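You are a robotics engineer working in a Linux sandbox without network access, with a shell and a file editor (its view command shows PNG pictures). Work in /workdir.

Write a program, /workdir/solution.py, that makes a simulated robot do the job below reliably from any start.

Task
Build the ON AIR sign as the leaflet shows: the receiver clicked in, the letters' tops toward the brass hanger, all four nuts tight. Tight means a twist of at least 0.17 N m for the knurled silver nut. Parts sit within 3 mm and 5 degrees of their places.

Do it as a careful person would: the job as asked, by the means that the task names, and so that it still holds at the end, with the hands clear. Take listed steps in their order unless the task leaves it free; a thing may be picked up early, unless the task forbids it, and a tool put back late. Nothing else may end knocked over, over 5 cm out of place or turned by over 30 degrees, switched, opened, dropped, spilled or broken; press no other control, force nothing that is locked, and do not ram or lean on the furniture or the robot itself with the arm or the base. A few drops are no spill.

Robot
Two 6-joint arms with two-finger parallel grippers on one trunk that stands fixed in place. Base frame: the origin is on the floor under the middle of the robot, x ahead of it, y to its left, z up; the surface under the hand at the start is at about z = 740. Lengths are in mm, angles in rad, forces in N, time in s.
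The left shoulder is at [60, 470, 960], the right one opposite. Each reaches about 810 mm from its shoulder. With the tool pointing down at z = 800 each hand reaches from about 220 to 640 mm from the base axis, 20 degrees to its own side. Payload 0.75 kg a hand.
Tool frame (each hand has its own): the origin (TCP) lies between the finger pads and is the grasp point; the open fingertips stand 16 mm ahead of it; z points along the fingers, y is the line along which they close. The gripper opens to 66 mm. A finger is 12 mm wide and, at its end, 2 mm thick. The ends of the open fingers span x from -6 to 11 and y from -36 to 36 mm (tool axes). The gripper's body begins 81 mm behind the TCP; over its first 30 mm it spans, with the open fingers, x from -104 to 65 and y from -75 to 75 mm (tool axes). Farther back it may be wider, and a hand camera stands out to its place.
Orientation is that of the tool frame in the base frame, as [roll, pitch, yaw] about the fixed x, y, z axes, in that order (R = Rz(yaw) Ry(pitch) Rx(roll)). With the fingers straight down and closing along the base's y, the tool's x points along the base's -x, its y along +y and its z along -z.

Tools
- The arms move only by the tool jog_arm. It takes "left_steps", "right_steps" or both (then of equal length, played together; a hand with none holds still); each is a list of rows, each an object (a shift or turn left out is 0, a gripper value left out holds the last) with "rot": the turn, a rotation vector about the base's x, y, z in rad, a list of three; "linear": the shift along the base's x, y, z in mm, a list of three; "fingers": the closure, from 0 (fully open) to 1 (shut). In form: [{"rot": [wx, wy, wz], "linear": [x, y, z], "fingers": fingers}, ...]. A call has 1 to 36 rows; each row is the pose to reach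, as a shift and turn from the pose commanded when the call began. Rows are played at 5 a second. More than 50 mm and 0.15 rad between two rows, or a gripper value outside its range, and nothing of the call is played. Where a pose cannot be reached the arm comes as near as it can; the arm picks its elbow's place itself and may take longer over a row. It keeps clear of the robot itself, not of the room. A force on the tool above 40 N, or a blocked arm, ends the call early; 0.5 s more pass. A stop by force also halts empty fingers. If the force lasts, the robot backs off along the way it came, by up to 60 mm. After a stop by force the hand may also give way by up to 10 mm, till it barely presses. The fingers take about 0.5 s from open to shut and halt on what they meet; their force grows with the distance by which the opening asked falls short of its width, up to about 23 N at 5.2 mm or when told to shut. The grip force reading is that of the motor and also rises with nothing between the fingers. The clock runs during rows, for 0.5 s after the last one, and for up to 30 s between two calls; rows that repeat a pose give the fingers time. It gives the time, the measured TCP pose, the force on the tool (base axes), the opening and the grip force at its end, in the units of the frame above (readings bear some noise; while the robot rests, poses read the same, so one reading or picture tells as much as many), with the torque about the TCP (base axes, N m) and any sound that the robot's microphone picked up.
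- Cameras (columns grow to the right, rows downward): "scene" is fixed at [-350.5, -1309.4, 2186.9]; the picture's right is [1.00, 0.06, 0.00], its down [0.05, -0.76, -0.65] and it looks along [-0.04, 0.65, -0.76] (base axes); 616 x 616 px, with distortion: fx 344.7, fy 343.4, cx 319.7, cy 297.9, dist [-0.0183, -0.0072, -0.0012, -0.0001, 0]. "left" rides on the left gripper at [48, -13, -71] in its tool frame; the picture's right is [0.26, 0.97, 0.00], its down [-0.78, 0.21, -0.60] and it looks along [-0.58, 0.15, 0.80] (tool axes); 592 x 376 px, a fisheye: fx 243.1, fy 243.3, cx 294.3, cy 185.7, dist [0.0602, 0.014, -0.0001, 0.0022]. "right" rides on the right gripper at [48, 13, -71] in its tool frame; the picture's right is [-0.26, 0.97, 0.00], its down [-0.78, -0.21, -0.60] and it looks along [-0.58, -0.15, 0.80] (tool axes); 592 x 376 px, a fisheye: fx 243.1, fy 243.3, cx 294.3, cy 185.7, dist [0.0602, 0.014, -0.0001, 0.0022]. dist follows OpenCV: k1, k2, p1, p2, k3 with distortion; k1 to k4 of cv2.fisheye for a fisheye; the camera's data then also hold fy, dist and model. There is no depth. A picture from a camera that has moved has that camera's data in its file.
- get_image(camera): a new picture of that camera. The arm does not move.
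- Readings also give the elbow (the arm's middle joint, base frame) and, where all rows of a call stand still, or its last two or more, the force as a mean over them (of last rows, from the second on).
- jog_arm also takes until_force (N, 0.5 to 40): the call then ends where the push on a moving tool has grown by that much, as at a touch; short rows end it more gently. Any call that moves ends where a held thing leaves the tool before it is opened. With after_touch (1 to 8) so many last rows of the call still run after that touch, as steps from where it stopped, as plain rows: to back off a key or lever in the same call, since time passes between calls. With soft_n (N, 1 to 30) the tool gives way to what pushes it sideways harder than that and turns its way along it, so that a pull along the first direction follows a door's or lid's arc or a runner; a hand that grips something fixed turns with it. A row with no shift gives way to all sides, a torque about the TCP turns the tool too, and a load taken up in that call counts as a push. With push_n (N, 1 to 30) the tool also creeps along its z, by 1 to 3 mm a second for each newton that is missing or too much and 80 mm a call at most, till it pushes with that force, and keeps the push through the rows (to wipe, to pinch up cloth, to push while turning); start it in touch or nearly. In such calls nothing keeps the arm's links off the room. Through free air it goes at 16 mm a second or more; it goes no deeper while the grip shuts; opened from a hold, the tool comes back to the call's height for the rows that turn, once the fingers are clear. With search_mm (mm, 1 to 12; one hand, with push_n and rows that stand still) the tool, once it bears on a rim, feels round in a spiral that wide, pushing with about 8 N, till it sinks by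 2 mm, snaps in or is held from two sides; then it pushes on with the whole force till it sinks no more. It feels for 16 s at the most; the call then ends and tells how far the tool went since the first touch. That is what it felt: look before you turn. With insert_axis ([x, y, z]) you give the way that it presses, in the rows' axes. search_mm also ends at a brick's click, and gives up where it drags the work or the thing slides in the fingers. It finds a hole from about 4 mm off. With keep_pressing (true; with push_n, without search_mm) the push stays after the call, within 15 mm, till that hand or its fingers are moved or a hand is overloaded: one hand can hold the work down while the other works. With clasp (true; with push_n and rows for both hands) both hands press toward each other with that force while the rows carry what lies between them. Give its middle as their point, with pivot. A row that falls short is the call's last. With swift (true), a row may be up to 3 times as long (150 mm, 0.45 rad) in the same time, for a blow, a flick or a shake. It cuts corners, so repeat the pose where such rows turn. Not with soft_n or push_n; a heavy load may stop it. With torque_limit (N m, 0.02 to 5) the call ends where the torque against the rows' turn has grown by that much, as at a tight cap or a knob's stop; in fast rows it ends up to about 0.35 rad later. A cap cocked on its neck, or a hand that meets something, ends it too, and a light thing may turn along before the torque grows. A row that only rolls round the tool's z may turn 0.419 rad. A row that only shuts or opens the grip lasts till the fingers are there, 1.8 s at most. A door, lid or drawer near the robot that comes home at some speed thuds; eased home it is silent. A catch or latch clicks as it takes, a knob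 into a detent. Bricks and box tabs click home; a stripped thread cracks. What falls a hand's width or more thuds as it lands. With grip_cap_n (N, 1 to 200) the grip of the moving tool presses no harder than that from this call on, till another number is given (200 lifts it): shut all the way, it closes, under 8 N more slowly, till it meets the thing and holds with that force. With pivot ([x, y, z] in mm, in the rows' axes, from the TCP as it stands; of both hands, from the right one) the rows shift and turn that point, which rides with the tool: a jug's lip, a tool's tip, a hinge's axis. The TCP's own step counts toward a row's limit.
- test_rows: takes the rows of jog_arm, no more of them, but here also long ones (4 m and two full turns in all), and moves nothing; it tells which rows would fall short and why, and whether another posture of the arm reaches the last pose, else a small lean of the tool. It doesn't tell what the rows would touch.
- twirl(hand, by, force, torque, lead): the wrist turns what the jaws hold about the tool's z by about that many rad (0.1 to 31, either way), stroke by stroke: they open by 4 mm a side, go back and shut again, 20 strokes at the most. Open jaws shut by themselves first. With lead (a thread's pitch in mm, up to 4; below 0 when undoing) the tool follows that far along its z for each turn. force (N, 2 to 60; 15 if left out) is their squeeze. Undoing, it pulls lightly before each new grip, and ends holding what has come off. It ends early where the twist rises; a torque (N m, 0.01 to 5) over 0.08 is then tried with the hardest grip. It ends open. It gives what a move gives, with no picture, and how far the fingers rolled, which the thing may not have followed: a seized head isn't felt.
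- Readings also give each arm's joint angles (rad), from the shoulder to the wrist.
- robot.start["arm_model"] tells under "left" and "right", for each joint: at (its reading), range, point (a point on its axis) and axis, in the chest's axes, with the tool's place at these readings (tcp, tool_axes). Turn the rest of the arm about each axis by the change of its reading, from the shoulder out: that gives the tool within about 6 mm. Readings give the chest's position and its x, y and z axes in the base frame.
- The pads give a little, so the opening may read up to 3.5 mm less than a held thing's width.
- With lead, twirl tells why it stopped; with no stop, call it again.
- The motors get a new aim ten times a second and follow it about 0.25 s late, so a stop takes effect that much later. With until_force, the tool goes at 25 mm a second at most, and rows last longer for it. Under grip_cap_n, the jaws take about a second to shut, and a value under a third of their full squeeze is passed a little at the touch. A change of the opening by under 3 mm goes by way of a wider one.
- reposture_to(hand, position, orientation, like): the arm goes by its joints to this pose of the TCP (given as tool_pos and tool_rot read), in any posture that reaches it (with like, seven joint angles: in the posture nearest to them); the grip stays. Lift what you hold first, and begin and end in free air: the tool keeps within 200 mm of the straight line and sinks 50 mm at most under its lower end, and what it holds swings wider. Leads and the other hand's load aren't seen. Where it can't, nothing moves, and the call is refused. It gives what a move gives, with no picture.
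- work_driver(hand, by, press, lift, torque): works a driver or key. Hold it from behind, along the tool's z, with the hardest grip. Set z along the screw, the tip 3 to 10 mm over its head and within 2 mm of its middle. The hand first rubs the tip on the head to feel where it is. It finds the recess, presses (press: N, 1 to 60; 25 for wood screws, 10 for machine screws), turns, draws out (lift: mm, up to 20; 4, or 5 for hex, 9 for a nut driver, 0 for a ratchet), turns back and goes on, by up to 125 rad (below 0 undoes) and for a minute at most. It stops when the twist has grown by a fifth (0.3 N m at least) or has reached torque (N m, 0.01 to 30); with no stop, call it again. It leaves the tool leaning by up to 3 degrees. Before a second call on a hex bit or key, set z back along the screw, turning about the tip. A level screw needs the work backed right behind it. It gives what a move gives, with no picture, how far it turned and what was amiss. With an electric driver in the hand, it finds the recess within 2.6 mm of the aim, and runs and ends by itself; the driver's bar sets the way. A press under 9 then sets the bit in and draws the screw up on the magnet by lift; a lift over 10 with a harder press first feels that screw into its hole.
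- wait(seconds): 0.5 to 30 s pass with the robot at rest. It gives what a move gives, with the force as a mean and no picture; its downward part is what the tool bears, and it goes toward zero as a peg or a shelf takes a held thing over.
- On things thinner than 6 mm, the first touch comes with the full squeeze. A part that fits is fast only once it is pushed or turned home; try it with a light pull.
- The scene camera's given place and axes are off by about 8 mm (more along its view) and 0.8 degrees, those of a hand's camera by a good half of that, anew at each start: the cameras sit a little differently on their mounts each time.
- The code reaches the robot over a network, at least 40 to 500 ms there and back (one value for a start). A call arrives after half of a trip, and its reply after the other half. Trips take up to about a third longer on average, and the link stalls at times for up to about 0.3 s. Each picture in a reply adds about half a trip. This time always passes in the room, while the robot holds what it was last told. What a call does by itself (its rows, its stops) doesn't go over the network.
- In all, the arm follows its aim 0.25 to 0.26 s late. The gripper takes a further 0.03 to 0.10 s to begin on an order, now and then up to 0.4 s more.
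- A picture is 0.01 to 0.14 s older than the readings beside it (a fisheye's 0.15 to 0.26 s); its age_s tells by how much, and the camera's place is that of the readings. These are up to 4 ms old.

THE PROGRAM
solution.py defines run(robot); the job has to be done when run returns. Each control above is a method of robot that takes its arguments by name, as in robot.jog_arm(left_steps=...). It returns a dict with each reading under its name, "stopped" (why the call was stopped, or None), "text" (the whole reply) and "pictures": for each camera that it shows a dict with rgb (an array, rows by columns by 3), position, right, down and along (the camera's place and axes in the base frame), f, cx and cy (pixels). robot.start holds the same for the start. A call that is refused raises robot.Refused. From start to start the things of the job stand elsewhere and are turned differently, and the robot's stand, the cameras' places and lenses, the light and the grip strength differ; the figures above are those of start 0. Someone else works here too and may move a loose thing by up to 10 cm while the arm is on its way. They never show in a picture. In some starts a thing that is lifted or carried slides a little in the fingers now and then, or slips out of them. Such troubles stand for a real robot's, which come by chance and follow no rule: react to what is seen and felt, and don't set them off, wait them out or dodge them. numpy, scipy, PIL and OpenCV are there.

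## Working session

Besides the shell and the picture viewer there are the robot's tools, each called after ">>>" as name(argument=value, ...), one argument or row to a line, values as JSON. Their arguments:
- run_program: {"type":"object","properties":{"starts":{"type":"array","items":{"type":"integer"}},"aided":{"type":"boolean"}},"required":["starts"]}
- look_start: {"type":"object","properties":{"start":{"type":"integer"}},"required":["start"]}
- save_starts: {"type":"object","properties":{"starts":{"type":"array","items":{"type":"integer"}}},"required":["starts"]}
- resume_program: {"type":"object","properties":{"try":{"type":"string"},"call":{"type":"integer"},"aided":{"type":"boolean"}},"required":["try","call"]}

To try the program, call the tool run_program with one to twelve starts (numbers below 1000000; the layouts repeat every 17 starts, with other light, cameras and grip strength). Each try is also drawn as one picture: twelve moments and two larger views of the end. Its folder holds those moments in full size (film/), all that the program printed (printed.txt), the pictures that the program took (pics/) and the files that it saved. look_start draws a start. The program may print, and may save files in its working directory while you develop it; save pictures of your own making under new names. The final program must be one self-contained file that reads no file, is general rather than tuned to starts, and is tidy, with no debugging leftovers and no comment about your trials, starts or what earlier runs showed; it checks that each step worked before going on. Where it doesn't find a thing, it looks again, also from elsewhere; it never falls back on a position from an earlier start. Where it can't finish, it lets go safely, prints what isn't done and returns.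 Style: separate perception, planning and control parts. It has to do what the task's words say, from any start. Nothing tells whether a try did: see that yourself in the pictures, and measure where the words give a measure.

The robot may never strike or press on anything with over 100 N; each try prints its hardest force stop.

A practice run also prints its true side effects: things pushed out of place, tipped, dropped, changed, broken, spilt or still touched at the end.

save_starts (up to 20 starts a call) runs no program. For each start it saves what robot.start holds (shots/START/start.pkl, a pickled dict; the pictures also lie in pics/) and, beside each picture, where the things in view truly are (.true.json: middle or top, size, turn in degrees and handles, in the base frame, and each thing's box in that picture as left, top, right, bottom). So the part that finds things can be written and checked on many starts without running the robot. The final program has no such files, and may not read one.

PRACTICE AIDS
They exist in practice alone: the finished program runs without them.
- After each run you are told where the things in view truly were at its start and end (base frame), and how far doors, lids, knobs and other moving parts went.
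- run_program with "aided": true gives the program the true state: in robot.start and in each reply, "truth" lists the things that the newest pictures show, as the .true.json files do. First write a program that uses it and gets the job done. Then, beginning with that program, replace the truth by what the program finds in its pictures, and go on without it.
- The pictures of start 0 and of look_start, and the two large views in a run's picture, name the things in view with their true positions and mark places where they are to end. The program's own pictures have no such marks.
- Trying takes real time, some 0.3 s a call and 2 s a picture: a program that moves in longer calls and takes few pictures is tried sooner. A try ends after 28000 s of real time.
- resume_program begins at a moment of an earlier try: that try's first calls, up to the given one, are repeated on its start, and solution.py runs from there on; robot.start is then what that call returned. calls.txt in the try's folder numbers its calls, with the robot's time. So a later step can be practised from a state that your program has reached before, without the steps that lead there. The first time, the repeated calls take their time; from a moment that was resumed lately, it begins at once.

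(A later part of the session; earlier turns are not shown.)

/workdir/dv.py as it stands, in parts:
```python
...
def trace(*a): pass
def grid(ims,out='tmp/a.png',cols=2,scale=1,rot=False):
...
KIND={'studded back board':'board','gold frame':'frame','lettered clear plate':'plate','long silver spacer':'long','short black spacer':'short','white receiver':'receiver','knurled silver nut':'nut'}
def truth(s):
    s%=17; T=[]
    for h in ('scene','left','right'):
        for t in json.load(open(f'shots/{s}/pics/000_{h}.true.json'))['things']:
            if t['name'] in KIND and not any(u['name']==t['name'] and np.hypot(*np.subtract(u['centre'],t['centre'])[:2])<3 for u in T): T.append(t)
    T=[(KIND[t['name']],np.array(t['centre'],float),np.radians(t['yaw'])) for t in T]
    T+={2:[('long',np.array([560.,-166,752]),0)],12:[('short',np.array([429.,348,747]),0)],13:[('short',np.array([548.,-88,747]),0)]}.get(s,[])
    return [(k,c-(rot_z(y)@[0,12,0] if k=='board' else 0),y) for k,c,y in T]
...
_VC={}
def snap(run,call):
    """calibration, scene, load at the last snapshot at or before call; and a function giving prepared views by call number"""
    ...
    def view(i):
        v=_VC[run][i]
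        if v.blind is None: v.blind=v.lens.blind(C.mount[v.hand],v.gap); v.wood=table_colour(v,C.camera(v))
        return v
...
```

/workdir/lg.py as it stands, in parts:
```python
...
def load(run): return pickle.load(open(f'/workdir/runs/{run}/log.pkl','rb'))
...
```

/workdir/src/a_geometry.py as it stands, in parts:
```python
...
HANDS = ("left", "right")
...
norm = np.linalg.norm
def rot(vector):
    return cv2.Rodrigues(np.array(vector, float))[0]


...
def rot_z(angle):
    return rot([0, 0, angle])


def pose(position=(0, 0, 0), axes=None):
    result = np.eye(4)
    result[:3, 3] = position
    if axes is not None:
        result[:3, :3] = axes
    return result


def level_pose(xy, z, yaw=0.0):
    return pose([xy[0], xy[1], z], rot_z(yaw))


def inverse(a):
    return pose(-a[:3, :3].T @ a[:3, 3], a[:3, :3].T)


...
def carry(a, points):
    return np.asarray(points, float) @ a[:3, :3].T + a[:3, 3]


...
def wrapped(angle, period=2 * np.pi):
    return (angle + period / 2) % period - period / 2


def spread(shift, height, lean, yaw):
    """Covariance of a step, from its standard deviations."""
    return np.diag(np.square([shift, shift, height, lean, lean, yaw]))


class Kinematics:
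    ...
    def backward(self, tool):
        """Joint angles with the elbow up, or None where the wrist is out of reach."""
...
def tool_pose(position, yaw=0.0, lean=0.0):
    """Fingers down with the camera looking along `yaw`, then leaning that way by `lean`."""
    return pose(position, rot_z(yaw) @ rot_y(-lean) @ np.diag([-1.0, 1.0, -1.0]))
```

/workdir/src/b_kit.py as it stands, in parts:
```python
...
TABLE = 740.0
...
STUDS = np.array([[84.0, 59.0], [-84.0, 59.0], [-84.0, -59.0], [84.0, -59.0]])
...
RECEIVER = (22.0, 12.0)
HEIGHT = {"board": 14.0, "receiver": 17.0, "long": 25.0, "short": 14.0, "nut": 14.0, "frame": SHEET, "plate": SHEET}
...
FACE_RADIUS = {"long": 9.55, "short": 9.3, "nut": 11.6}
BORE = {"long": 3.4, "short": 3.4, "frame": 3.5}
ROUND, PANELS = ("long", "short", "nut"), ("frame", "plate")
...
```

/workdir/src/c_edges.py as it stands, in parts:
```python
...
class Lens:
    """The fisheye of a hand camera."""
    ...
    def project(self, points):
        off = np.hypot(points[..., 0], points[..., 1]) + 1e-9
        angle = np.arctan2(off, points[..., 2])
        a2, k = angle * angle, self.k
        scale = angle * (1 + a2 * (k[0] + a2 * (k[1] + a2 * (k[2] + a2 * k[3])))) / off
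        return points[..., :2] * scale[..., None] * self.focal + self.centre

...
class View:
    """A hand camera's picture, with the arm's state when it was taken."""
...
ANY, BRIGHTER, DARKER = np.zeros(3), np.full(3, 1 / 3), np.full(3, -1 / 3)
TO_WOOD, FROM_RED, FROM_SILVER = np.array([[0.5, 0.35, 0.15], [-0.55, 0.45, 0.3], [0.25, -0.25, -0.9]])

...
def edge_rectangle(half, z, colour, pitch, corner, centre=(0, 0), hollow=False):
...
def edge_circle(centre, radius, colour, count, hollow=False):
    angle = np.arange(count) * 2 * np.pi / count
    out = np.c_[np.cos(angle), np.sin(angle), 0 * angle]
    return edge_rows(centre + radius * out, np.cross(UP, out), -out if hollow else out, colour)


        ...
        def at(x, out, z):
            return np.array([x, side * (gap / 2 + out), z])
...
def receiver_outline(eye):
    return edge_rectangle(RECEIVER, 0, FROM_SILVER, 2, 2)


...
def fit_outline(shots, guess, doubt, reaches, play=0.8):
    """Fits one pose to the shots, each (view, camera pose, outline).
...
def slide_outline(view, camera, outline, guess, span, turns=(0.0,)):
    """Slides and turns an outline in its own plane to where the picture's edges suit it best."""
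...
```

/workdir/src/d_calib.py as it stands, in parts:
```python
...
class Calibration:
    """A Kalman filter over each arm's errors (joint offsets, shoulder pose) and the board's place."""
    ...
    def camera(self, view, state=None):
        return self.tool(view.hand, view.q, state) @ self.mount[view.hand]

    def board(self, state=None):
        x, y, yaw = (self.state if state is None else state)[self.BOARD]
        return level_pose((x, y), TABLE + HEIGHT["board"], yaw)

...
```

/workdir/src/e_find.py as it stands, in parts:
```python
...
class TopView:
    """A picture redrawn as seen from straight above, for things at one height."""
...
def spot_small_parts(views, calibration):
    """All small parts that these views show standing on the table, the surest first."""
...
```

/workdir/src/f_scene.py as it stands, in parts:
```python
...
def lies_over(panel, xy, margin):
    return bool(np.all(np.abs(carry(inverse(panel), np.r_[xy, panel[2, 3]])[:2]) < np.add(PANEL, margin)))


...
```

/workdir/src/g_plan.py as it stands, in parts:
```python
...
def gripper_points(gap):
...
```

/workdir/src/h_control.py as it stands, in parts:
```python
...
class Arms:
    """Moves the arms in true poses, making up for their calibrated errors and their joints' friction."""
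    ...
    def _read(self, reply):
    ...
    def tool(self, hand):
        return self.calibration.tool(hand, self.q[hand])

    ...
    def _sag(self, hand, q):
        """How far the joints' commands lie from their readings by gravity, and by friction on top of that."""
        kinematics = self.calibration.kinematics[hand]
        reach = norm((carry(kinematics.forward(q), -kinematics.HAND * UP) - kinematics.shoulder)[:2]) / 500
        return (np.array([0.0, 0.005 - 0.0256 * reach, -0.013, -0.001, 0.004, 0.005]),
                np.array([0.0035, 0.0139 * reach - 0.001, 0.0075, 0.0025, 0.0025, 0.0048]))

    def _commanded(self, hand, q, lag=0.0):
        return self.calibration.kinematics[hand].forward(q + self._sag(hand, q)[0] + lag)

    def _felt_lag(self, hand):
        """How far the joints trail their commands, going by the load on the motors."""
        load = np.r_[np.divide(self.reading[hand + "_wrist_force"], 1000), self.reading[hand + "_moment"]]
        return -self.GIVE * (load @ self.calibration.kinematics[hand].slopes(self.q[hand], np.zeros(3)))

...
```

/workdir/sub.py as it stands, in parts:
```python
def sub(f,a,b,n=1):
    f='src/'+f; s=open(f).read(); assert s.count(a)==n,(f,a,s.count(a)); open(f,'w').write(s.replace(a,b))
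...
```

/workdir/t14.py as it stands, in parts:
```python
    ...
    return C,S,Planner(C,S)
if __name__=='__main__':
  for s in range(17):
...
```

```bash
cd /workdir && cat t41.py | head -30; ls runs/013_start120; cat runs/013_start120/printed.txt | tail -5; python - <<'E'
import pickle
st,log=pickle.load(open('runs/013_start120/log.pkl','rb'))
r=[r for n,k,r in log if r.get('stopped') and 'torque' in r['stopped']][-1]
print(r['text']); print([t for t in r['truth'] if 'nut' in t['name']][:2]); print(log[-1][2]['truth'][:1])
E
```

```text
import sys,re
from dv import *
# per nut: the true turn relative to the board at each slow stroke / stop
for f in sorted(glob.glob(f'runs/{sys.argv[1]}_start*/trace.txt')):
    run=f.split('/')[1]; L=open(f).read().split('\n'); st,log=pickle.load(open(f'runs/{run}/log.pkl','rb'))
    fits=[(int(l.split()[0]),int(l.split()[3]),l.split()[4]) for l in L if ' FIT nut' in l]
    for (a,stud,hand),b in zip(fits,[f[0] for f in fits[1:]]+[len(log)]):
        out=[]; prev=None; tot=0; grip=0; cnt=0
        for i in range(a+1,b+1):
            n,k,r=log[i-1]
            if n!='jog_arm' or 'truth' not in r: continue
            h='left' if 'left_steps' in k else 'right'
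            tr=r['truth']; bd=[t for t in tr if 'board' in t['name']]
            if not bd: continue
            y=np.radians(bd[0]['yaw']); B=level_pose(np.array(bd[0]['centre'])-rot_z(y)@[0,12,0],754,y); at=carry(B,np.r_[STUDS[stud],0])
            nuts=[t for t in tr if 'nut' in t['name'] and t['centre'][2]>800 and norm(np.array(t['centre'][:2])-at[:2])<6]
            if not nuts: continue
            t=nuts[0]; y=t['yaw']-bd[0]['yaw']; roll=np.degrees((-1 if h=='left' else 1)*r[h+'_joint angles'][6]); lim=k.get('torque_limit')
            if lim in (.15,.18) and prev is not None:
                dr=roll-prev[1]; dn=dr+wrapped(-(y-prev[0])-dr,360); tot+=dn; cnt+=dr; grip=max(grip,r[h+'_finger_force']); slow=len(k[h+'_steps'])==35
                if slow or r['stopped'] or abs(dr-dn)>15 or r[h+'_finger_gap']<20:
                    out.append('[%d%s r%d n%d T%d g%.0f%s]'%(i,'s' if slow else 'F',dr,dn,tot,r[h+'_finger_gap'],' S' if r['stopped'] and 'torque' in r['stopped'] else ' L' if r['stopped'] else ''))
            elif prev is not None and tot: tot+=wrapped(-(y-prev[0]),360)
            prev=(y,roll)
        print(run[9:],stud,hand[0],'grip%.0f'%grip,'end %d'%tot,*out[:7])
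calls.txt
film
film.png
log.pkl
pics
printed.txt
snaps.pkl
solution.py
trace.txt
Setback: the right arm stopped in row 5 (right hand): the held thing left the tool
Setback: the fingers slipped off the nut
The sign is built.
t: 1739.8
left_tool_pos: [275.5, 395.6, 926.3]
left_tool_rot: [-3.105, -0.164, -3.114]
left_wrist_force: [0.1, 0.2, 0.1]
left_moment: [0.01, 0.01, 0.0]
left_finger_gap: 65.9
left_finger_force: 0.1
left_joint angles: [0.262, -0.22, 0.0, 2.286, 0.087, 1.223, 0.257]
left_elbow: [53.1, 471.9, 1266.0]
right_tool_pos: [415.9, -111.0, 823.6]
right_tool_rot: [3.087, -0.049, -1.419]
right_wrist_force: [-0.6, 0.7, -1.1]
right_moment: [0.15, -0.13, -0.21]
right_finger_gap: 23.5
right_finger_force: 32.9
right_joint angles: [0.792, 0.733, 0.0, 1.248, -0.007, 1.234, -0.927]
right_elbow: [232.0, -295.1, 1143.0]
right joints allow a turn about the tool's z of: [4.014, -2.094]
chest position: [0.0, -0.1, 960.1]
chest axes: [[1.0, 0.0, 0.0], [0.0, 1.0, 0.0], [0.0, 0.0, 1.0]]
stopped in row 22 (right hand): the torque grew by the amount asked; the commanded pose is now the measured one
[{'name': 'knurled silver nut', 'centre': [400.0, 61.0, 809.0], 'size': [25.0, 25.0, 14.0], 'yaw': 79.0, 'tilt': 0, 'foot_top_z': [802.0, 816.0]}, {'name': 'knurled silver nut', 'centre': [413.0, -106.0, 809.0], 'size': [25.0, 25.0, 14.0], 'yaw': -158.0, 'tilt': 0, 'foot_top_z': [802.0, 816.0]}]
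[{'name': 'studded back board', 'centre': [336.0, -28.0, 774.0], 'size': [200.0, 174.0, 69.0], 'yaw': 94.0, 'tilt': 0, 'foot_top_z': [740.0, 809.0]}]
```

```bash
cd /workdir && cat > t48.py <<'E'
import sys,re
from dv import *
# ends of forward strokes late in the run: total true turn, Mz, grip force, board turn in that stroke
rows=[]
for f in sorted(glob.glob('runs/01[13]_start*/log.pkl')):
    run=f.split('/')[1]; L=open(f'runs/{run}/trace.txt').read().split('\n'); st,log=pickle.load(open(f,'rb'))
    fits=[(int(l.split()[0]),int(l.split()[3]),l.split()[4]) for l in L if ' FIT nut' in l]
    for (a,stud,hand),b in zip(fits,[f[0] for f in fits[1:]]+[len(log)]):
        prev=None; tot=0; out=[]; free=[]
        for i in range(a+1,b+1):
            n,k,r=log[i-1]
            if n!='jog_arm' or 'truth' not in r: continue
            h='left' if 'left_steps' in k else 'right'
            tr=r['truth']; bd=[t for t in tr if 'board' in t['name']]
            if not bd: continue
            y=np.radians(bd[0]['yaw']); B=level_pose(np.array(bd[0]['centre'])-rot_z(y)@[0,12,0],754,y); at=carry(B,np.r_[STUDS[stud],0])
            nuts=[t for t in tr if 'nut' in t['name'] and t['centre'][2]>800 and norm(np.array(t['centre'][:2])-at[:2])<6]
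            if not nuts: continue
            t=nuts[0]; y=t['yaw']-bd[0]['yaw']; roll=np.degrees((-1 if h=='left' else 1)*r[h+'_joint angles'][6]); fw='torque_limit' in k and k[h+'_steps'][-1].get('fingers')==1
            if fw and prev is not None:
                dr=roll-prev[1]; dn=dr+wrapped(-(y-prev[0])-dr+90,360)-90; tot+=dn
                if tot>2080 and r[h+'_finger_gap']>20: out.append('T%d M%.2f slip%d b%d %s'%(tot,r[h+'_moment'][2],dr-dn,bd[0]['yaw']-prev[2],'S' if r['stopped'] else '-'))
                elif r[h+'_finger_gap']>20: free.append(r[h+'_moment'][2]); g=r[h+'_finger_force']
            elif prev is not None and tot: tot+=wrapped(-(y-prev[0]),360)
            prev=(y,roll,bd[0]['yaw'])
        if out: print(run[9:],stud,hand[0],'g%.0f'%g,'free %.2f'%np.median(free),' | '.join(out[:5]))
E
python t48.py
```

```text
102 3 r g29 free 0.12 T2195 M-0.23 slip11 b0 S | T2200 M-0.11 slip18 b0 S
102 0 r g29 free 0.11 T2174 M0.38 slip19 b0 - | T2181 M-0.25 slip6 b0 S
103 1 r g27 free 0.14 T2180 M-0.40 slip45 b0 S
103 0 l g26 free 0.09 T2140 M0.18 slip8 b-1 -
105 0 l g34 free 0.12 T2125 M0.11 slip3 b0 -
105 1 r g33 free 0.11 T2187 M-0.09 slip31 b-1 S
106 2 r g31 free 0.11 T2183 M-0.28 slip7 b-1 S | T2186 M-0.50 slip31 b1 S
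106 3 r g31 free 0.09 T2181 M-0.01 slip31 b1 S | T2185 M-0.13 slip2 b-1 S
106 0 l g31 free 0.09 T2178 M-0.18 slip14 b0 S | T2183 M-0.20 slip7 b0 S
108 3 r g27 free 0.12 T2184 M-0.09 slip37 b0 S
108 0 r g27 free 0.14 T2093 M0.12 slip5 b0 -
109 0 r g23 free 0.14 T2282 M0.05 slip5 b0 -
110 0 r g26 free 0.11 T2182 M-0.12 slip20 b-1 S
110 3 l g25 free 0.09 T2200 M-0.15 slip33 b-1 S
110 1 r g26 free 0.08 T2081 M0.18 slip3 b0 - | T2177 M-0.32 slip8 b1 S | T2179 M-0.42 slip30 b0 S
112 3 r g33 free 0.09 T2182 M0.35 slip36 b-1 - | T2187 M-0.15 slip6 b1 S
113 3 r g33 free 0.12 T2185 M-0.53 slip5 b0 S | T2185 M-0.22 slip18 b0 S
120 1 r g33 free 0.10 T2171 M-0.25 slip2 b0 S
120 0 l g33 free 0.10 T2173 M-0.33 slip1 b0 S
120 3 l g33 free 0.12 T2173 M-0.30 slip2 b1 S
120 2 r g33 free 0.11 T2170 M-0.21 slip-4 b0 S
121 3 r g33 free 0.10 T2237 M0.10 slip0 b0 - | T2316 M-0.23 slip-1 b0 S
121 2 l g34 free 0.13 T2169 M-0.31 slip3 b0 S
121 1 l g33 free 0.09 T2169 M-0.26 slip3 b0 S
121 0 r g33 free 0.09 T2172 M-0.22 slip-2 b0 S
124 2 l g21 free 0.10 T2133 M0.13 slip-1 b0 - | T2168 M-0.21 slip0 b0 S
124 3 r g21 free 0.09 T2173 M-0.18 slip5 b0 S
124 1 l g21 free 0.10 T2094 M0.08 slip12 b-3 - | T2176 M-0.18 slip-2 b0 S
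124 0 r g21 free 0.08 T2094 M0.07 slip1 b0 - | T2172 M-0.19 slip8 b0 S
126 0 l g31 free 0.10 T2123 M0.15 slip4 b0 - | T2174 M-0.25 slip-1 b0 S
126 1 r g32 free 0.14 T2174 M-0.22 slip8 b0 S
126 2 r g31 free 0.12 T2288 M0.09 slip-3 b-1 - | T2496 M0.18 slip-2 b1 - | T2534 M-0.26 slip0 b0 S
126 3 l g30 free 0.10 T2117 M0.14 slip1 b0 - | T2171 M-0.29 slip5 b0 S
127 3 r g23 free 0.13 T2172 M-0.13 slip17 b0 S
127 2 l g23 free 0.09 T2170 M-0.16 slip2 b0 S
127 0 r g23 free 0.10 T2137 M0.17 slip4 b0 - | T2177 M-0.13 slip3 b0 S
131 2 l g26 free 0.10 T2175 M-0.20 slip6 b0 S
131 3 r g26 free 0.10 T2084 M0.08 slip3 b0 - | T2290 M0.15 slip-1 b0 - | T2499 M0.13 slip-3 b0 - | T2535 M-0.14 slip-2 b0 S
131 1 l g26 free 0.10 T2092 M0.18 slip-2 b1 - | T2172 M-0.22 slip24 b0 S
131 0 r g26 free 0.12 T2174 M-0.26 slip4 b0 S
132 3 r g23 free 0.10 T2173 M-0.14 slip13 b0 S
132 2 l g23 free 0.11 T2171 M0.30 slip31 b0 - | T2174 M-0.13 slip32 b0 S
132 0 r g23 free 0.10 T2121 M0.12 slip3 b-1 - | T2174 M-0.11 slip33 b0 S
132 1 l g23 free 0.15 T2171 M0.20 slip2 b0 - | T2175 M-0.22 slip11 b0 S
134 3 r g33 free 0.12 T2157 M0.32 slip0 b0 - | T2176 M-0.33 slip10 b0 S
134 2 l g33 free 0.10 T2169 M-0.34 slip4 b0 S
134 1 l g32 free 0.10 T2174 M-0.17 slip-4 b1 S
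134 0 r g33 free 0.13 T2156 M0.22 slip0 b0 - | T2178 M-0.36 slip5 b0 S
135 1 r g33 free 0.08 T2173 M-0.24 slip17 b0 S
135 0 l g33 free 0.09 T2175 M-0.35 slip18 b-1 S
135 2 r g33 free 0.10 T2170 M-0.18 slip-2 b0 S
135 3 l g33 free 0.10 T2099 M0.13 slip-1 b1 - | T2169 M-0.19 slip16 b-1 S
```

```bash
cd /workdir && cat > t49.py <<'E'
from dv import *
# collect the refit views of loose parts with their true places
D=[]
for f in sorted(glob.glob('runs/01[13]_start*/log.pkl')):
    run=f.split('/')[1]
    for l in open(f'runs/{run}/trace.txt'):
        w=l.split()
        if len(w)>4 and w[1]=='part' and w[2] in ROUND:
            c=int(w[0]); C,S,L,view=snap(run,c); v=view(c); cam=C.camera(v); tool=C.tool(v.hand,v.q)
            at=tool[:3,3]+tool[:3,2]*0
            T=[t for t in v.truth or [] if KIND.get(t['name'])==w[2] and t['centre'][2]<760]
            if not T: continue
            t=min(T,key=lambda t:norm(np.array(t['centre'][:2])-at[:2]))
            if norm(np.array(t['centre'][:2])-at[:2])>25: continue
            vv=View(v.hand,v.q,v.gap,v.lens,v.image.astype(np.float16),v.blind,v.wood)
            if float(w[4])<0.85 or len(D)%4==0 or np.random.rand()<.15: D.append((run,c,w[2],float(w[4]),vv,cam,np.array(t['centre'][:2],float)))
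    print(run,len(D),flush=True)
pickle.dump([(a,b,c,d,dict(vars(v),lens=vars(v.lens)),e,f) for a,b,c,d,v,e,f in D],open('tmp/parts.pkl','wb'))
for k in ROUND: print(k,[(d[0][-3:],d[1],d[3]) for d in D if d[2]==k and d[3]<.7])
E
time python t49.py | tail -3
```

```text
long [('105', 252, 0.58), ('105', 255, 0.62), ('105', 265, 0.0), ('108', 241, 0.54), ('108', 244, 0.58), ('108', 256, 0.62), ('110', 229, 0.66), ('110', 231, 0.62), ('112', 133, 0.62), ('112', 135, 0.6), ('127', 207, 0.58), ('128', 246, 0.14), ('128', 249, 0.56), ('128', 261, 0.56), ('132', 181, 0.52), ('132', 235, 0.56), ('132', 237, 0.66), ('132', 239, 0.62)]
short []
nut [('103', 732, 0.67), ('103', 778, 0.61), ('103', 780, 0.67), ('103', 819, 0.64), ('103', 821, 0.69), ('103', 870, 0.64), ('103', 872, 0.67), ('103', 875, 0.61), ('103', 911, 0.67), ('103', 913, 0.64), ('103', 944, 0.69), ('103', 952, 0.64), ('103', 954, 0.69), ('103', 985, 0.69), ('103', 993, 0.64), ('103', 995, 0.64), ('103', 997, 0.58), ('103', 1038, 0.69), ('103', 1046, 0.61), ('103', 1048, 0.53), ('103', 1051, 0.61), ('103', 1084, 0.67), ('103', 1092, 0.53), ('103', 1106, 0.58), ('103', 1108, 0.61), ('103', 1139, 0.69), ('103', 1147, 0.67), ('103', 1149, 0.61), ('103', 1188, 0.64), ('103', 1190, 0.56), ('103', 1193, 0.69), ('103', 1233, 0.58), ('103', 1235, 0.67), ('103', 1237, 0.64), ('103', 1275, 0.53), ('103', 1289, 0.69), ('103', 1291, 0.61), ('103', 1329, 0.64), ('103', 1331, 0.67), ('103', 1370, 0.58), ('103', 1372, 0.64), ('103', 1375, 0.69), ('103', 1407, 0.67), ('106', 1188, 0.53), ('106', 1403, 0.56), ('108', 622, 0.5), ('108', 695, 0.5), ('108', 707, 0.56), ('109', 96, 0.67), ('109', 604, 0.69), ('110', 699, 0.61), ('124', 585, 0.64), ('126', 84, 0.69), ('127', 782, 0.39), ('127', 1057, 0.5), ('127', 1069, 0.53), ('131',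 510, 0.67), ('132', 655, 0.67), ('132', 845, 0.67), ('134', 854, 0.56), ('134', 856, 0.61)]
real	0m56.740s
user	0m47.563s
sys	0m7.537s
```

```bash
cd /workdir && cat > t50.py <<'E'
from dv import *
D=pickle.load(open('tmp/parts.pkl','rb'))
def mk(d):
    L=Lens.__new__(Lens); vars(L).update(d['lens']); return View(d['hand'],d['q'],d['gap'],L,d['image'].astype(np.float32),d['blind'],d['wood'])
def ol(kind,col):
    def f(eye):
        e=[edge_circle(np.zeros(3),FACE_RADIUS[kind],col,36)]
        if kind!='nut': e.append(edge_circle(np.zeros(3),BORE[kind],DARKER,14,hollow=True))
        return np.vstack(e)
    return f
def go(v,cam,o,g):
    s=slide_outline(v,cam,o,g,6); return fit_outline([(v,cam,o)],s,spread(4,.7,.01,.1),(5,3,2))
if __name__=='__main__':
  opts={'silver':FROM_SILVER,'grey':np.array([1.,0,-1.]),'grey2':np.array([.9,-.1,-1.]),'any':ANY,'dark':BRIGHTER}
  rng=np.random.default_rng(0); ims=[]
  for kind in ('nut','long'):
    R={k:[] for k in opts}
    for run,c,k,sh,d,cam,xy in D:
        if k!=kind or (run[-3:]=='103' and c>900): continue
        v=mk(d); g=level_pose(xy+rng.normal(0,1.5,2),TABLE+HEIGHT[k])
        for n,col in opts.items():
            f=go(v,cam,ol(k,col),g); R[n].append((f.share,*(f.pose[:2,3]-xy),f.pose[2,3]-g[2,3]))
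        if sh<.6 and len(ims)<24:
            u=v.lens.project(carry(inverse(cam),g[:3,3])).astype(int); ims.append(cv2.getRectSubPix(v.image,(90,90),tuple(map(float,u))))
    ref=np.array(R['silver'])
    for n,r in R.items():
        r=np.array(r); good=ref[:,0]>.9; d=norm(r[:,1:3]-ref[:,1:3],axis=1)[good]
        print(kind,n,len(r),'share pct',np.percentile(r[:,0],[0,5,25,50]),'err',np.percentile(norm(r[:,1:3],axis=1),[50,95,100]),'vs silver',np.percentile(d,[50,95,100]))
  grid(ims,cols=8,scale=2,rot=True)
E
python t50.py
```

```text
nut silver 218 share pct [0.06 0.19 0.78 0.97] err [ 4.87  8.02 11.2 ] vs silver [0. 0. 0.]
nut grey 218 share pct [0.03 0.63 0.9  1.  ] err [ 4.84  8.85 12.03] vs silver [0.12 0.33 0.52]
nut grey2 218 share pct [0.03 0.93 1.   1.  ] err [ 4.86  9.09 12.12] vs silver [0.07 0.21 0.33]
nut any 218 share pct [0.14 0.27 0.92 0.97] err [ 4.78  7.85 11.16] vs silver [0.02 0.08 4.42]
nut dark 218 share pct [0.   0.   0.08 0.15] err [ 6.1   9.15 11.05] vs silver [ 9.53 14.74 19.23]
long silver 143 share pct [0.   0.16 0.82 1.  ] err [ 4.41  7.68 10.26] vs silver [0. 0. 0.]
long grey 143 share pct [0.   0.12 1.   1.  ] err [ 4.32  7.53 10.2 ] vs silver [0.09 0.3  0.56]
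long grey2 143 share pct [0.   0.15 1.   1.  ] err [ 4.48  7.46 10.24] vs silver [0.05 0.14 0.19]
long any 143 share pct [0.   0.18 0.98 1.  ] err [ 4.27  7.51 10.19] vs silver [ 0.02  0.09 12.57]
long dark 143 share pct [0.   0.04 0.1  0.18] err [ 5.51  9.03 10.55] vs silver [ 8.04 11.09 17.05]
```

View /workdir/tmp/a.png

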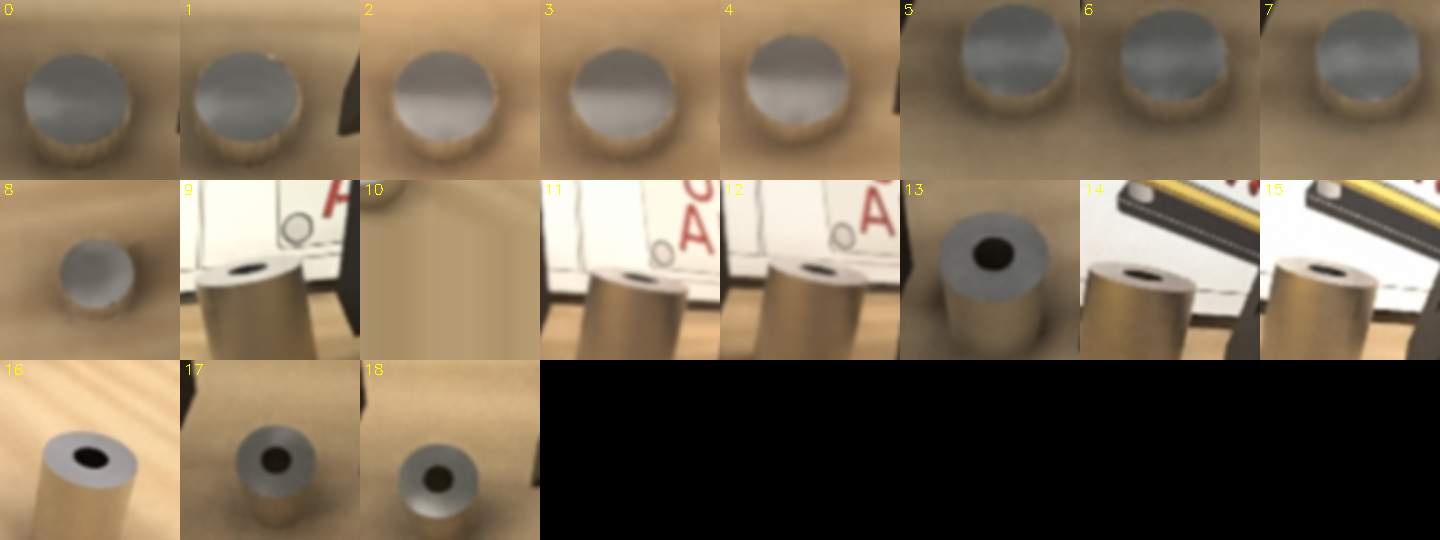

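```bash
cd /workdir && cp -r src old/src_013 && cat sub.py && python - <<'E'
from sub import *
sub('c_edges.py','''TO_WOOD, FROM_RED, FROM_SILVER = np.array([[0.5, 0.35, 0.15], [-0.55, 0.45, 0.3], [0.25, -0.25, -0.9]])''',
'''TO_WOOD, FROM_RED = np.array([[0.5, 0.35, 0.15], [-0.55, 0.45, 0.3]])
FROM_WHITE, FROM_SILVER = np.array([[0.25, -0.25, -0.9], [0.9, -0.1, -1.0]])''')
sub('c_edges.py','edge_rectangle(RECEIVER, 0, FROM_SILVER, 2, 2)','edge_rectangle(RECEIVER, 0, FROM_WHITE, 2, 2)')
E
cat > t51.py <<'E'
from dv import *
import dv
V=sys.argv[1]
def round_scores(view, camera, kind, z, area):
    pitch, radius = 1.5, FACE_RADIUS[kind]
    top = TopView(view, camera, z, pitch, area)
    def logged(colour, channel):
        return cv2.GaussianBlur(np.log(colour[..., channel] + 12), (0, 0), 0.7)
    def ring(image, distance):
        turns = np.arange(12) * np.pi / 6
        return np.array([cv2.warpAffine(image, np.array([[1, 0, x], [0, 1, y]]), image.shape[::-1], borderMode=cv2.BORDER_REPLICATE)
                         for x, y in distance / pitch * np.c_[np.cos(turns), np.sin(turns)]])
    shade = logged(top.colour, 0 if kind == "short" else 2)
    inside = ring(shade, radius - 2.8)
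    hole = inside.mean(0) - shade
    if kind == "short":
        foot = logged(TopView(view, camera, z - HEIGHT[kind], pitch, area).colour, 0)
        rim = np.maximum(ring(shade, radius + 3), ring(foot, radius + 3)) - inside
        middle = 3 * hole + 0.1
    else:
        grey = shade - logged(top.colour, 0)
        rim = inside - ring(shade, radius + 3)
        g = ring(grey, radius - 2.8) - ring(grey, radius + 3)
        rim = {'b':rim,'g':g,'m':np.maximum(rim,g)}[V]
        middle = hole if kind == "long" else 0.6 - 4 * np.abs(hole)
    seen = cv2.erode(top.detail.astype(np.float32), np.ones((int(1.6 * radius / pitch),) * 2, np.uint8)) > 0.4
    return np.minimum(np.sort(rim, axis=0)[1:6].mean(0), middle) * seen, top
dv.round_scores=round_scores
for f in sorted(glob.glob('runs/01[13]_start*/log.pkl')):
    run=f.split('/')[1]; s=int(run.split('start')[1]); ks=sorted(pickle.load(open(f'runs/{run}/snaps.pkl','rb'))); C,S,L,view=snap(run,ks[1])
    vs=[view(i) for i in dv._VC[run] if i<=ks[1]]; P=spot_small_parts(vs,C); T=[(k,c) for k,c,y in truth(s) if k in ROUND]
    cov=[C.board()]+[p.pose for p in S.panels.values()]; P=[p for p in P if p.kind!='receiver' and not any(lies_over(c,p.xy,-2) for c in cov)]
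    ok=lambda p,t: p.kind==t[0] and norm(p.xy-t[1][:2])<15
    print(run[-3:],'min',{k:round(min([p.weight for p in P if p.kind==k and any(ok(p,t) for t in T)]+[9]),2) for k in ('long','nut')},'missed',[(t[0],*t[1][:2].astype(int).tolist()) for t in T if not any(ok(p,t) for p in P)],'false',[(p.kind,*p.xy.astype(int).tolist(),round(p.weight,2)) for p in P if not any(ok(p,t) for t in T)],flush=True)
E
(python t51.py b > tmp/b.txt &  python t51.py g > tmp/g.txt; wait); sed -i 's/np.float[0-9]*//g' tmp/b.txt tmp/g.txt; cut -c1-200 tmp/b.txt; echo; cut -c1-200 tmp/g.txt
```

```text
def sub(f,a,b,n=1):
    f='src/'+f; s=open(f).read(); assert s.count(a)==n,(f,a,s.count(a)); open(f,'w').write(s.replace(a,b))
def between(f,a,b,new):
    f='src/'+f; s=open(f).read(); i=s.index(a); j=s.index(b,i); open(f,'w').write(s[:i]+new+s[j:])
102 min {'long': (0.66), 'nut': (0.3)} missed [] false [('nut', 705, -248, (0.02))]
103 min {'long': (1.12), 'nut': (0.8)} missed [('nut', 408, -370)] false []
105 min {'long': (0.4), 'nut': (0.42)} missed [] false []
106 min {'long': (0.74), 'nut': (0.76)} missed [] false [('short', 709, -170, (0.02))]
107 min {'long': (0.5), 'nut': (0.61)} missed [] false []
108 min {'long': (0.45), 'nut': (0.53)} missed [] false []
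109 min {'long': (0.6), 'nut': (0.21)} missed [] false []
110 min {'long': (0.38), 'nut': (0.63)} missed [('short', 408, -393)] false []
112 min {'long': (0.56), 'nut': (0.41)} missed [('short', 361, -280)] false [('short', 572, 114, (1.09)), ('short', 648, 327, (0.02))]
113 min {'long': (0.49), 'nut': (0.63)} missed [] false [('long', 574, -173, (0.8))]
120 min {'long': (1.17), 'nut': (0.67)} missed [('nut', 408, -370)] false []
121 min {'long': (0.72), 'nut': (0.77)} missed [] false []
123 min {'long': (0.83), 'nut': (0.78)} missed [] false []
124 min {'long': (0.44), 'nut': (0.37)} missed [] false []
126 min {'long': (0.54), 'nut': (0.25)} missed [] false [('short', 736, 282, (0.01))]
127 min {'long': (0.44), 'nut': (0.61)} missed [('short', 408, -393)] false []
128 min {'long': (0.26), 'nut': (0.6)} missed [('short', 462, -414)] false []
131 min {'long': (0.24), 'nut': (0.61)} missed [] false [('short', 692, 194, (0.03))]
132 min {'long': (0.56), 'nut': (0.38)} missed [] false []
133 min {'long': (0.46), 'nut': (0.46)} missed [] false []
134 min {'long': (0.56), 'nut': (0.38)} missed [('nut', 336, -471)] false [('nut', 745, -249, (0.01))]
135 min {'long': (1.17), 'nut': (0.54)} missed [] false []

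102 min {'long': (0.44), 'nut': (0.28)} missed [] false []
103 min {'long': (0.77), 'nut': (0.55)} missed [('nut', 408, -370)] false []
105 min {'long': (0.42), 'nut': (0.42)} missed [] false []
106 min {'long': (0.5), 'nut': (0.49)} missed [] false [('short', 709, -170, (0.02))]
107 min {'long': (0.51), 'nut': (0.44)} missed [] false [('nut', 262, -473, (0.03))]
108 min {'long': (0.36), 'nut': (0.41)} missed [] false []
109 min {'long': (0.46), 'nut': (0.18)} missed [] false [('nut', 267, -320, (0.02))]
110 min {'long': (0.23), 'nut': (0.45)} missed [('short', 408, -393)] false []
112 min {'long': (0.61), 'nut': (0.42)} missed [('short', 361, -280)] false [('short', 572, 114, (1.09)), ('short', 648, 327, (0.02))]
113 min {'long': (0.29), 'nut': (0.41)} missed [] false [('long', 574, -173, (0.68))]
120 min {'long': (0.87), 'nut': (0.52)} missed [('nut', 408, -370)] false []
121 min {'long': (0.45), 'nut': (0.58)} missed [] false []
123 min {'long': (0.54), 'nut': (0.56)} missed [] false []
124 min {'long': (0.41), 'nut': (0.32)} missed [] false []
126 min {'long': (0.35), 'nut': (0.2)} missed [] false [('short', 736, 282, (0.01))]
127 min {'long': (0.27), 'nut': (0.39)} missed [('short', 408, -393)] false []bash: 22757 Killed                     python t51.py g > tmp/g.txt
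```

```bash
cd /workdir && cat > t52.py <<'E'
from dv import *
probe=[(-130,765,0,y,r) for y,r in zip(range(-90,181,30),(21,20,23,28,23,21,22,21,23,28))]+[(-130,830,0,0,31),(-130,830,0,60,26),(-130,830,0,90,25),(-130,830,0,180,32),(100,765,.5,45,16),(100,765,.5,75,17),(100,765,.5,105,22),(170,765,.76,75,15),(170,765,.76,105,22)]
T=[tool_pose([330-5*(r-2)+2.5,y,z],np.radians(yaw),l) for y,z,l,yaw,r in probe]
U=[]
for d in ('008_start13','008_start3','011_start105','011_start112','013_start127','013_start133'):
    st,log=pickle.load(open(f'runs/{d}/log.pkl','rb'))
    for nm,k,r in log:
        for key,v in r.items():
            if 'out of reach' in key and 'body' in v:
                h=key.split()[0]; U.append(pose(r[h+'_tool_pos'],Rotation.from_euler('xyz',r[h+'_tool_rot']).as_matrix()))
P=gripper_points(66); print(len(P))
for top in (826,835,843):
    def lim(t): p=carry(t,P); return np.minimum(178-p[:,0],top-p[:,2]).max().round()
    print(top,np.array([lim(t) for t in T]),np.array([lim(t) for t in U]))
E
python t52.py
```

```text
3960
826 [ 3.  3.  6.  4.  6.  8.  8.  2. -2.  2.  2.  4.  0.  1. 21. 18.  2. 15.  3.] [-4. -2. 11. 11. 11. 11. 19. 12. 12. 13. -1. 11. 11. 12. 12. 12.  8.  9.  9. -3.  1.  9. -2. -2. -3.]
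835 [ 4.  3.  8.  8.  8.  8.  8.  2. -2.  2.  3.  7.  3.  3. 30. 19.  4. 15.  5.] [-2.  2. 11. 11. 11. 11. 27. 15. 15. 15.  3. 12. 12. 12. 12. 12. 17. 18. 18.  1.  2. 18. -2. -2. -3.]
843 [ 4.  3. 16. 16. 16.  8.  8.  2. -2.  2.  4.  9.  6.  5. 36. 20.  7. 15.  6.] [ 2.  5. 11. 11. 11. 11. 29. 22. 22. 23.  6. 12. 12. 12. 12. 12. 19. 19. 19.  3.  5. 26.  1.  1.  1.]
```

```bash
cd /workdir && cat > t53.py <<'E'
from dv import *
# accumulate the true command; compare its distance from the reading with sag + felt lag
R=[]
for run in ('013_start120','013_start121','013_start124','013_start131'):
    st,log=pickle.load(open(f'runs/{run}/log.pkl','rb')); C=Calibration()
    class Rb: start=st
    A=Arms(Rb,C); cmd={h:None for h in HANDS}; prev={h:None for h in HANDS}
    rd=lambda r,h: pose(r[h+'_tool_pos'],Rotation.from_euler('xyz',r[h+'_tool_rot']).as_matrix())
    for n,k,r in log:
        if n!='jog_arm' or 'refused' in r: continue
        h='left' if 'left_steps' in k else 'right'; A._read(r); row=k[h+'_steps'][-1]; q=A.q[h]
        if cmd[h] is None or r['stopped'] or 'push_n' in k or norm(row.get('linear',[0]))>60:
            cmd[h]=A._commanded(h,q,A._felt_lag(h)); prev[h]=None; continue
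        cmd[h]=pose(cmd[h][:3,3]+row.get('linear',np.zeros(3)),rot(row.get('rot',np.zeros(3)))@cmd[h][:3,:3])
        qc=C.kinematics[h].backward(cmd[h])
        if qc is None: continue
        e=qc-q-A._sag(h,q)[0]; f=A._felt_lag(h)
        if prev[h] is not None: R.append(np.r_[e-prev[h][0],f-prev[h][1]])
        prev[h]=e,f
R=np.array(R)*1000; print(len(R))
for j in range(5):
    a,b=R[:,j],R[:,6+j]; ok=np.abs(a-b)<8; print(j,'sd lag change %.2f'%a[ok].std(),'resid %.2f'%(1.48*np.median(np.abs(a-b))/1.414),'slope %.2f'%(a[ok]@b[ok]/(a[ok]@a[ok])))
E
python t53.py
```

```text
2266
0 sd lag change 1.55 resid 3.03 slope 0.66
1 sd lag change 3.87 resid 3.56 slope 0.56
2 sd lag change 3.37 resid 4.14 slope 0.81
3 sd lag change 2.53 resid 2.06 slope 0.16
4 sd lag change 4.73 resid 4.48 slope 1.00
```

```bash
cd /workdir && sed -i 's/if prev\[h\] is not None: R.append/if prev[h] is not None and norm(row.get("linear",[0]))<9 and norm(row.get("rot",[0]))<.05 and r[h+"_finger_gap"]>28: R.append/' t53.py && python t53.py; python - <<'E'
import pickle,numpy as np
st,log=pickle.load(open('runs/013_start120/log.pkl','rb'))
F=np.array([np.r_[r['left_wrist_force'],r['left_moment']] for n,k,r in log[200:900] if n=='jog_arm' and 'right_steps' in k])
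print(1.48*np.median(np.abs(np.diff(F,axis=0)),axis=0)/1.414)
E
```

```text
991
0 sd lag change 0.98 resid 3.06 slope 0.78
1 sd lag change 4.06 resid 3.52 slope 0.46
2 sd lag change 1.96 resid 3.73 slope 0.82
3 sd lag change 2.14 resid 1.88 slope 0.12
4 sd lag change 4.39 resid 3.95 slope 0.99
[0.52333805 0.52333805 0.52333805 0.02093352 0.02093352 0.02093352]
```

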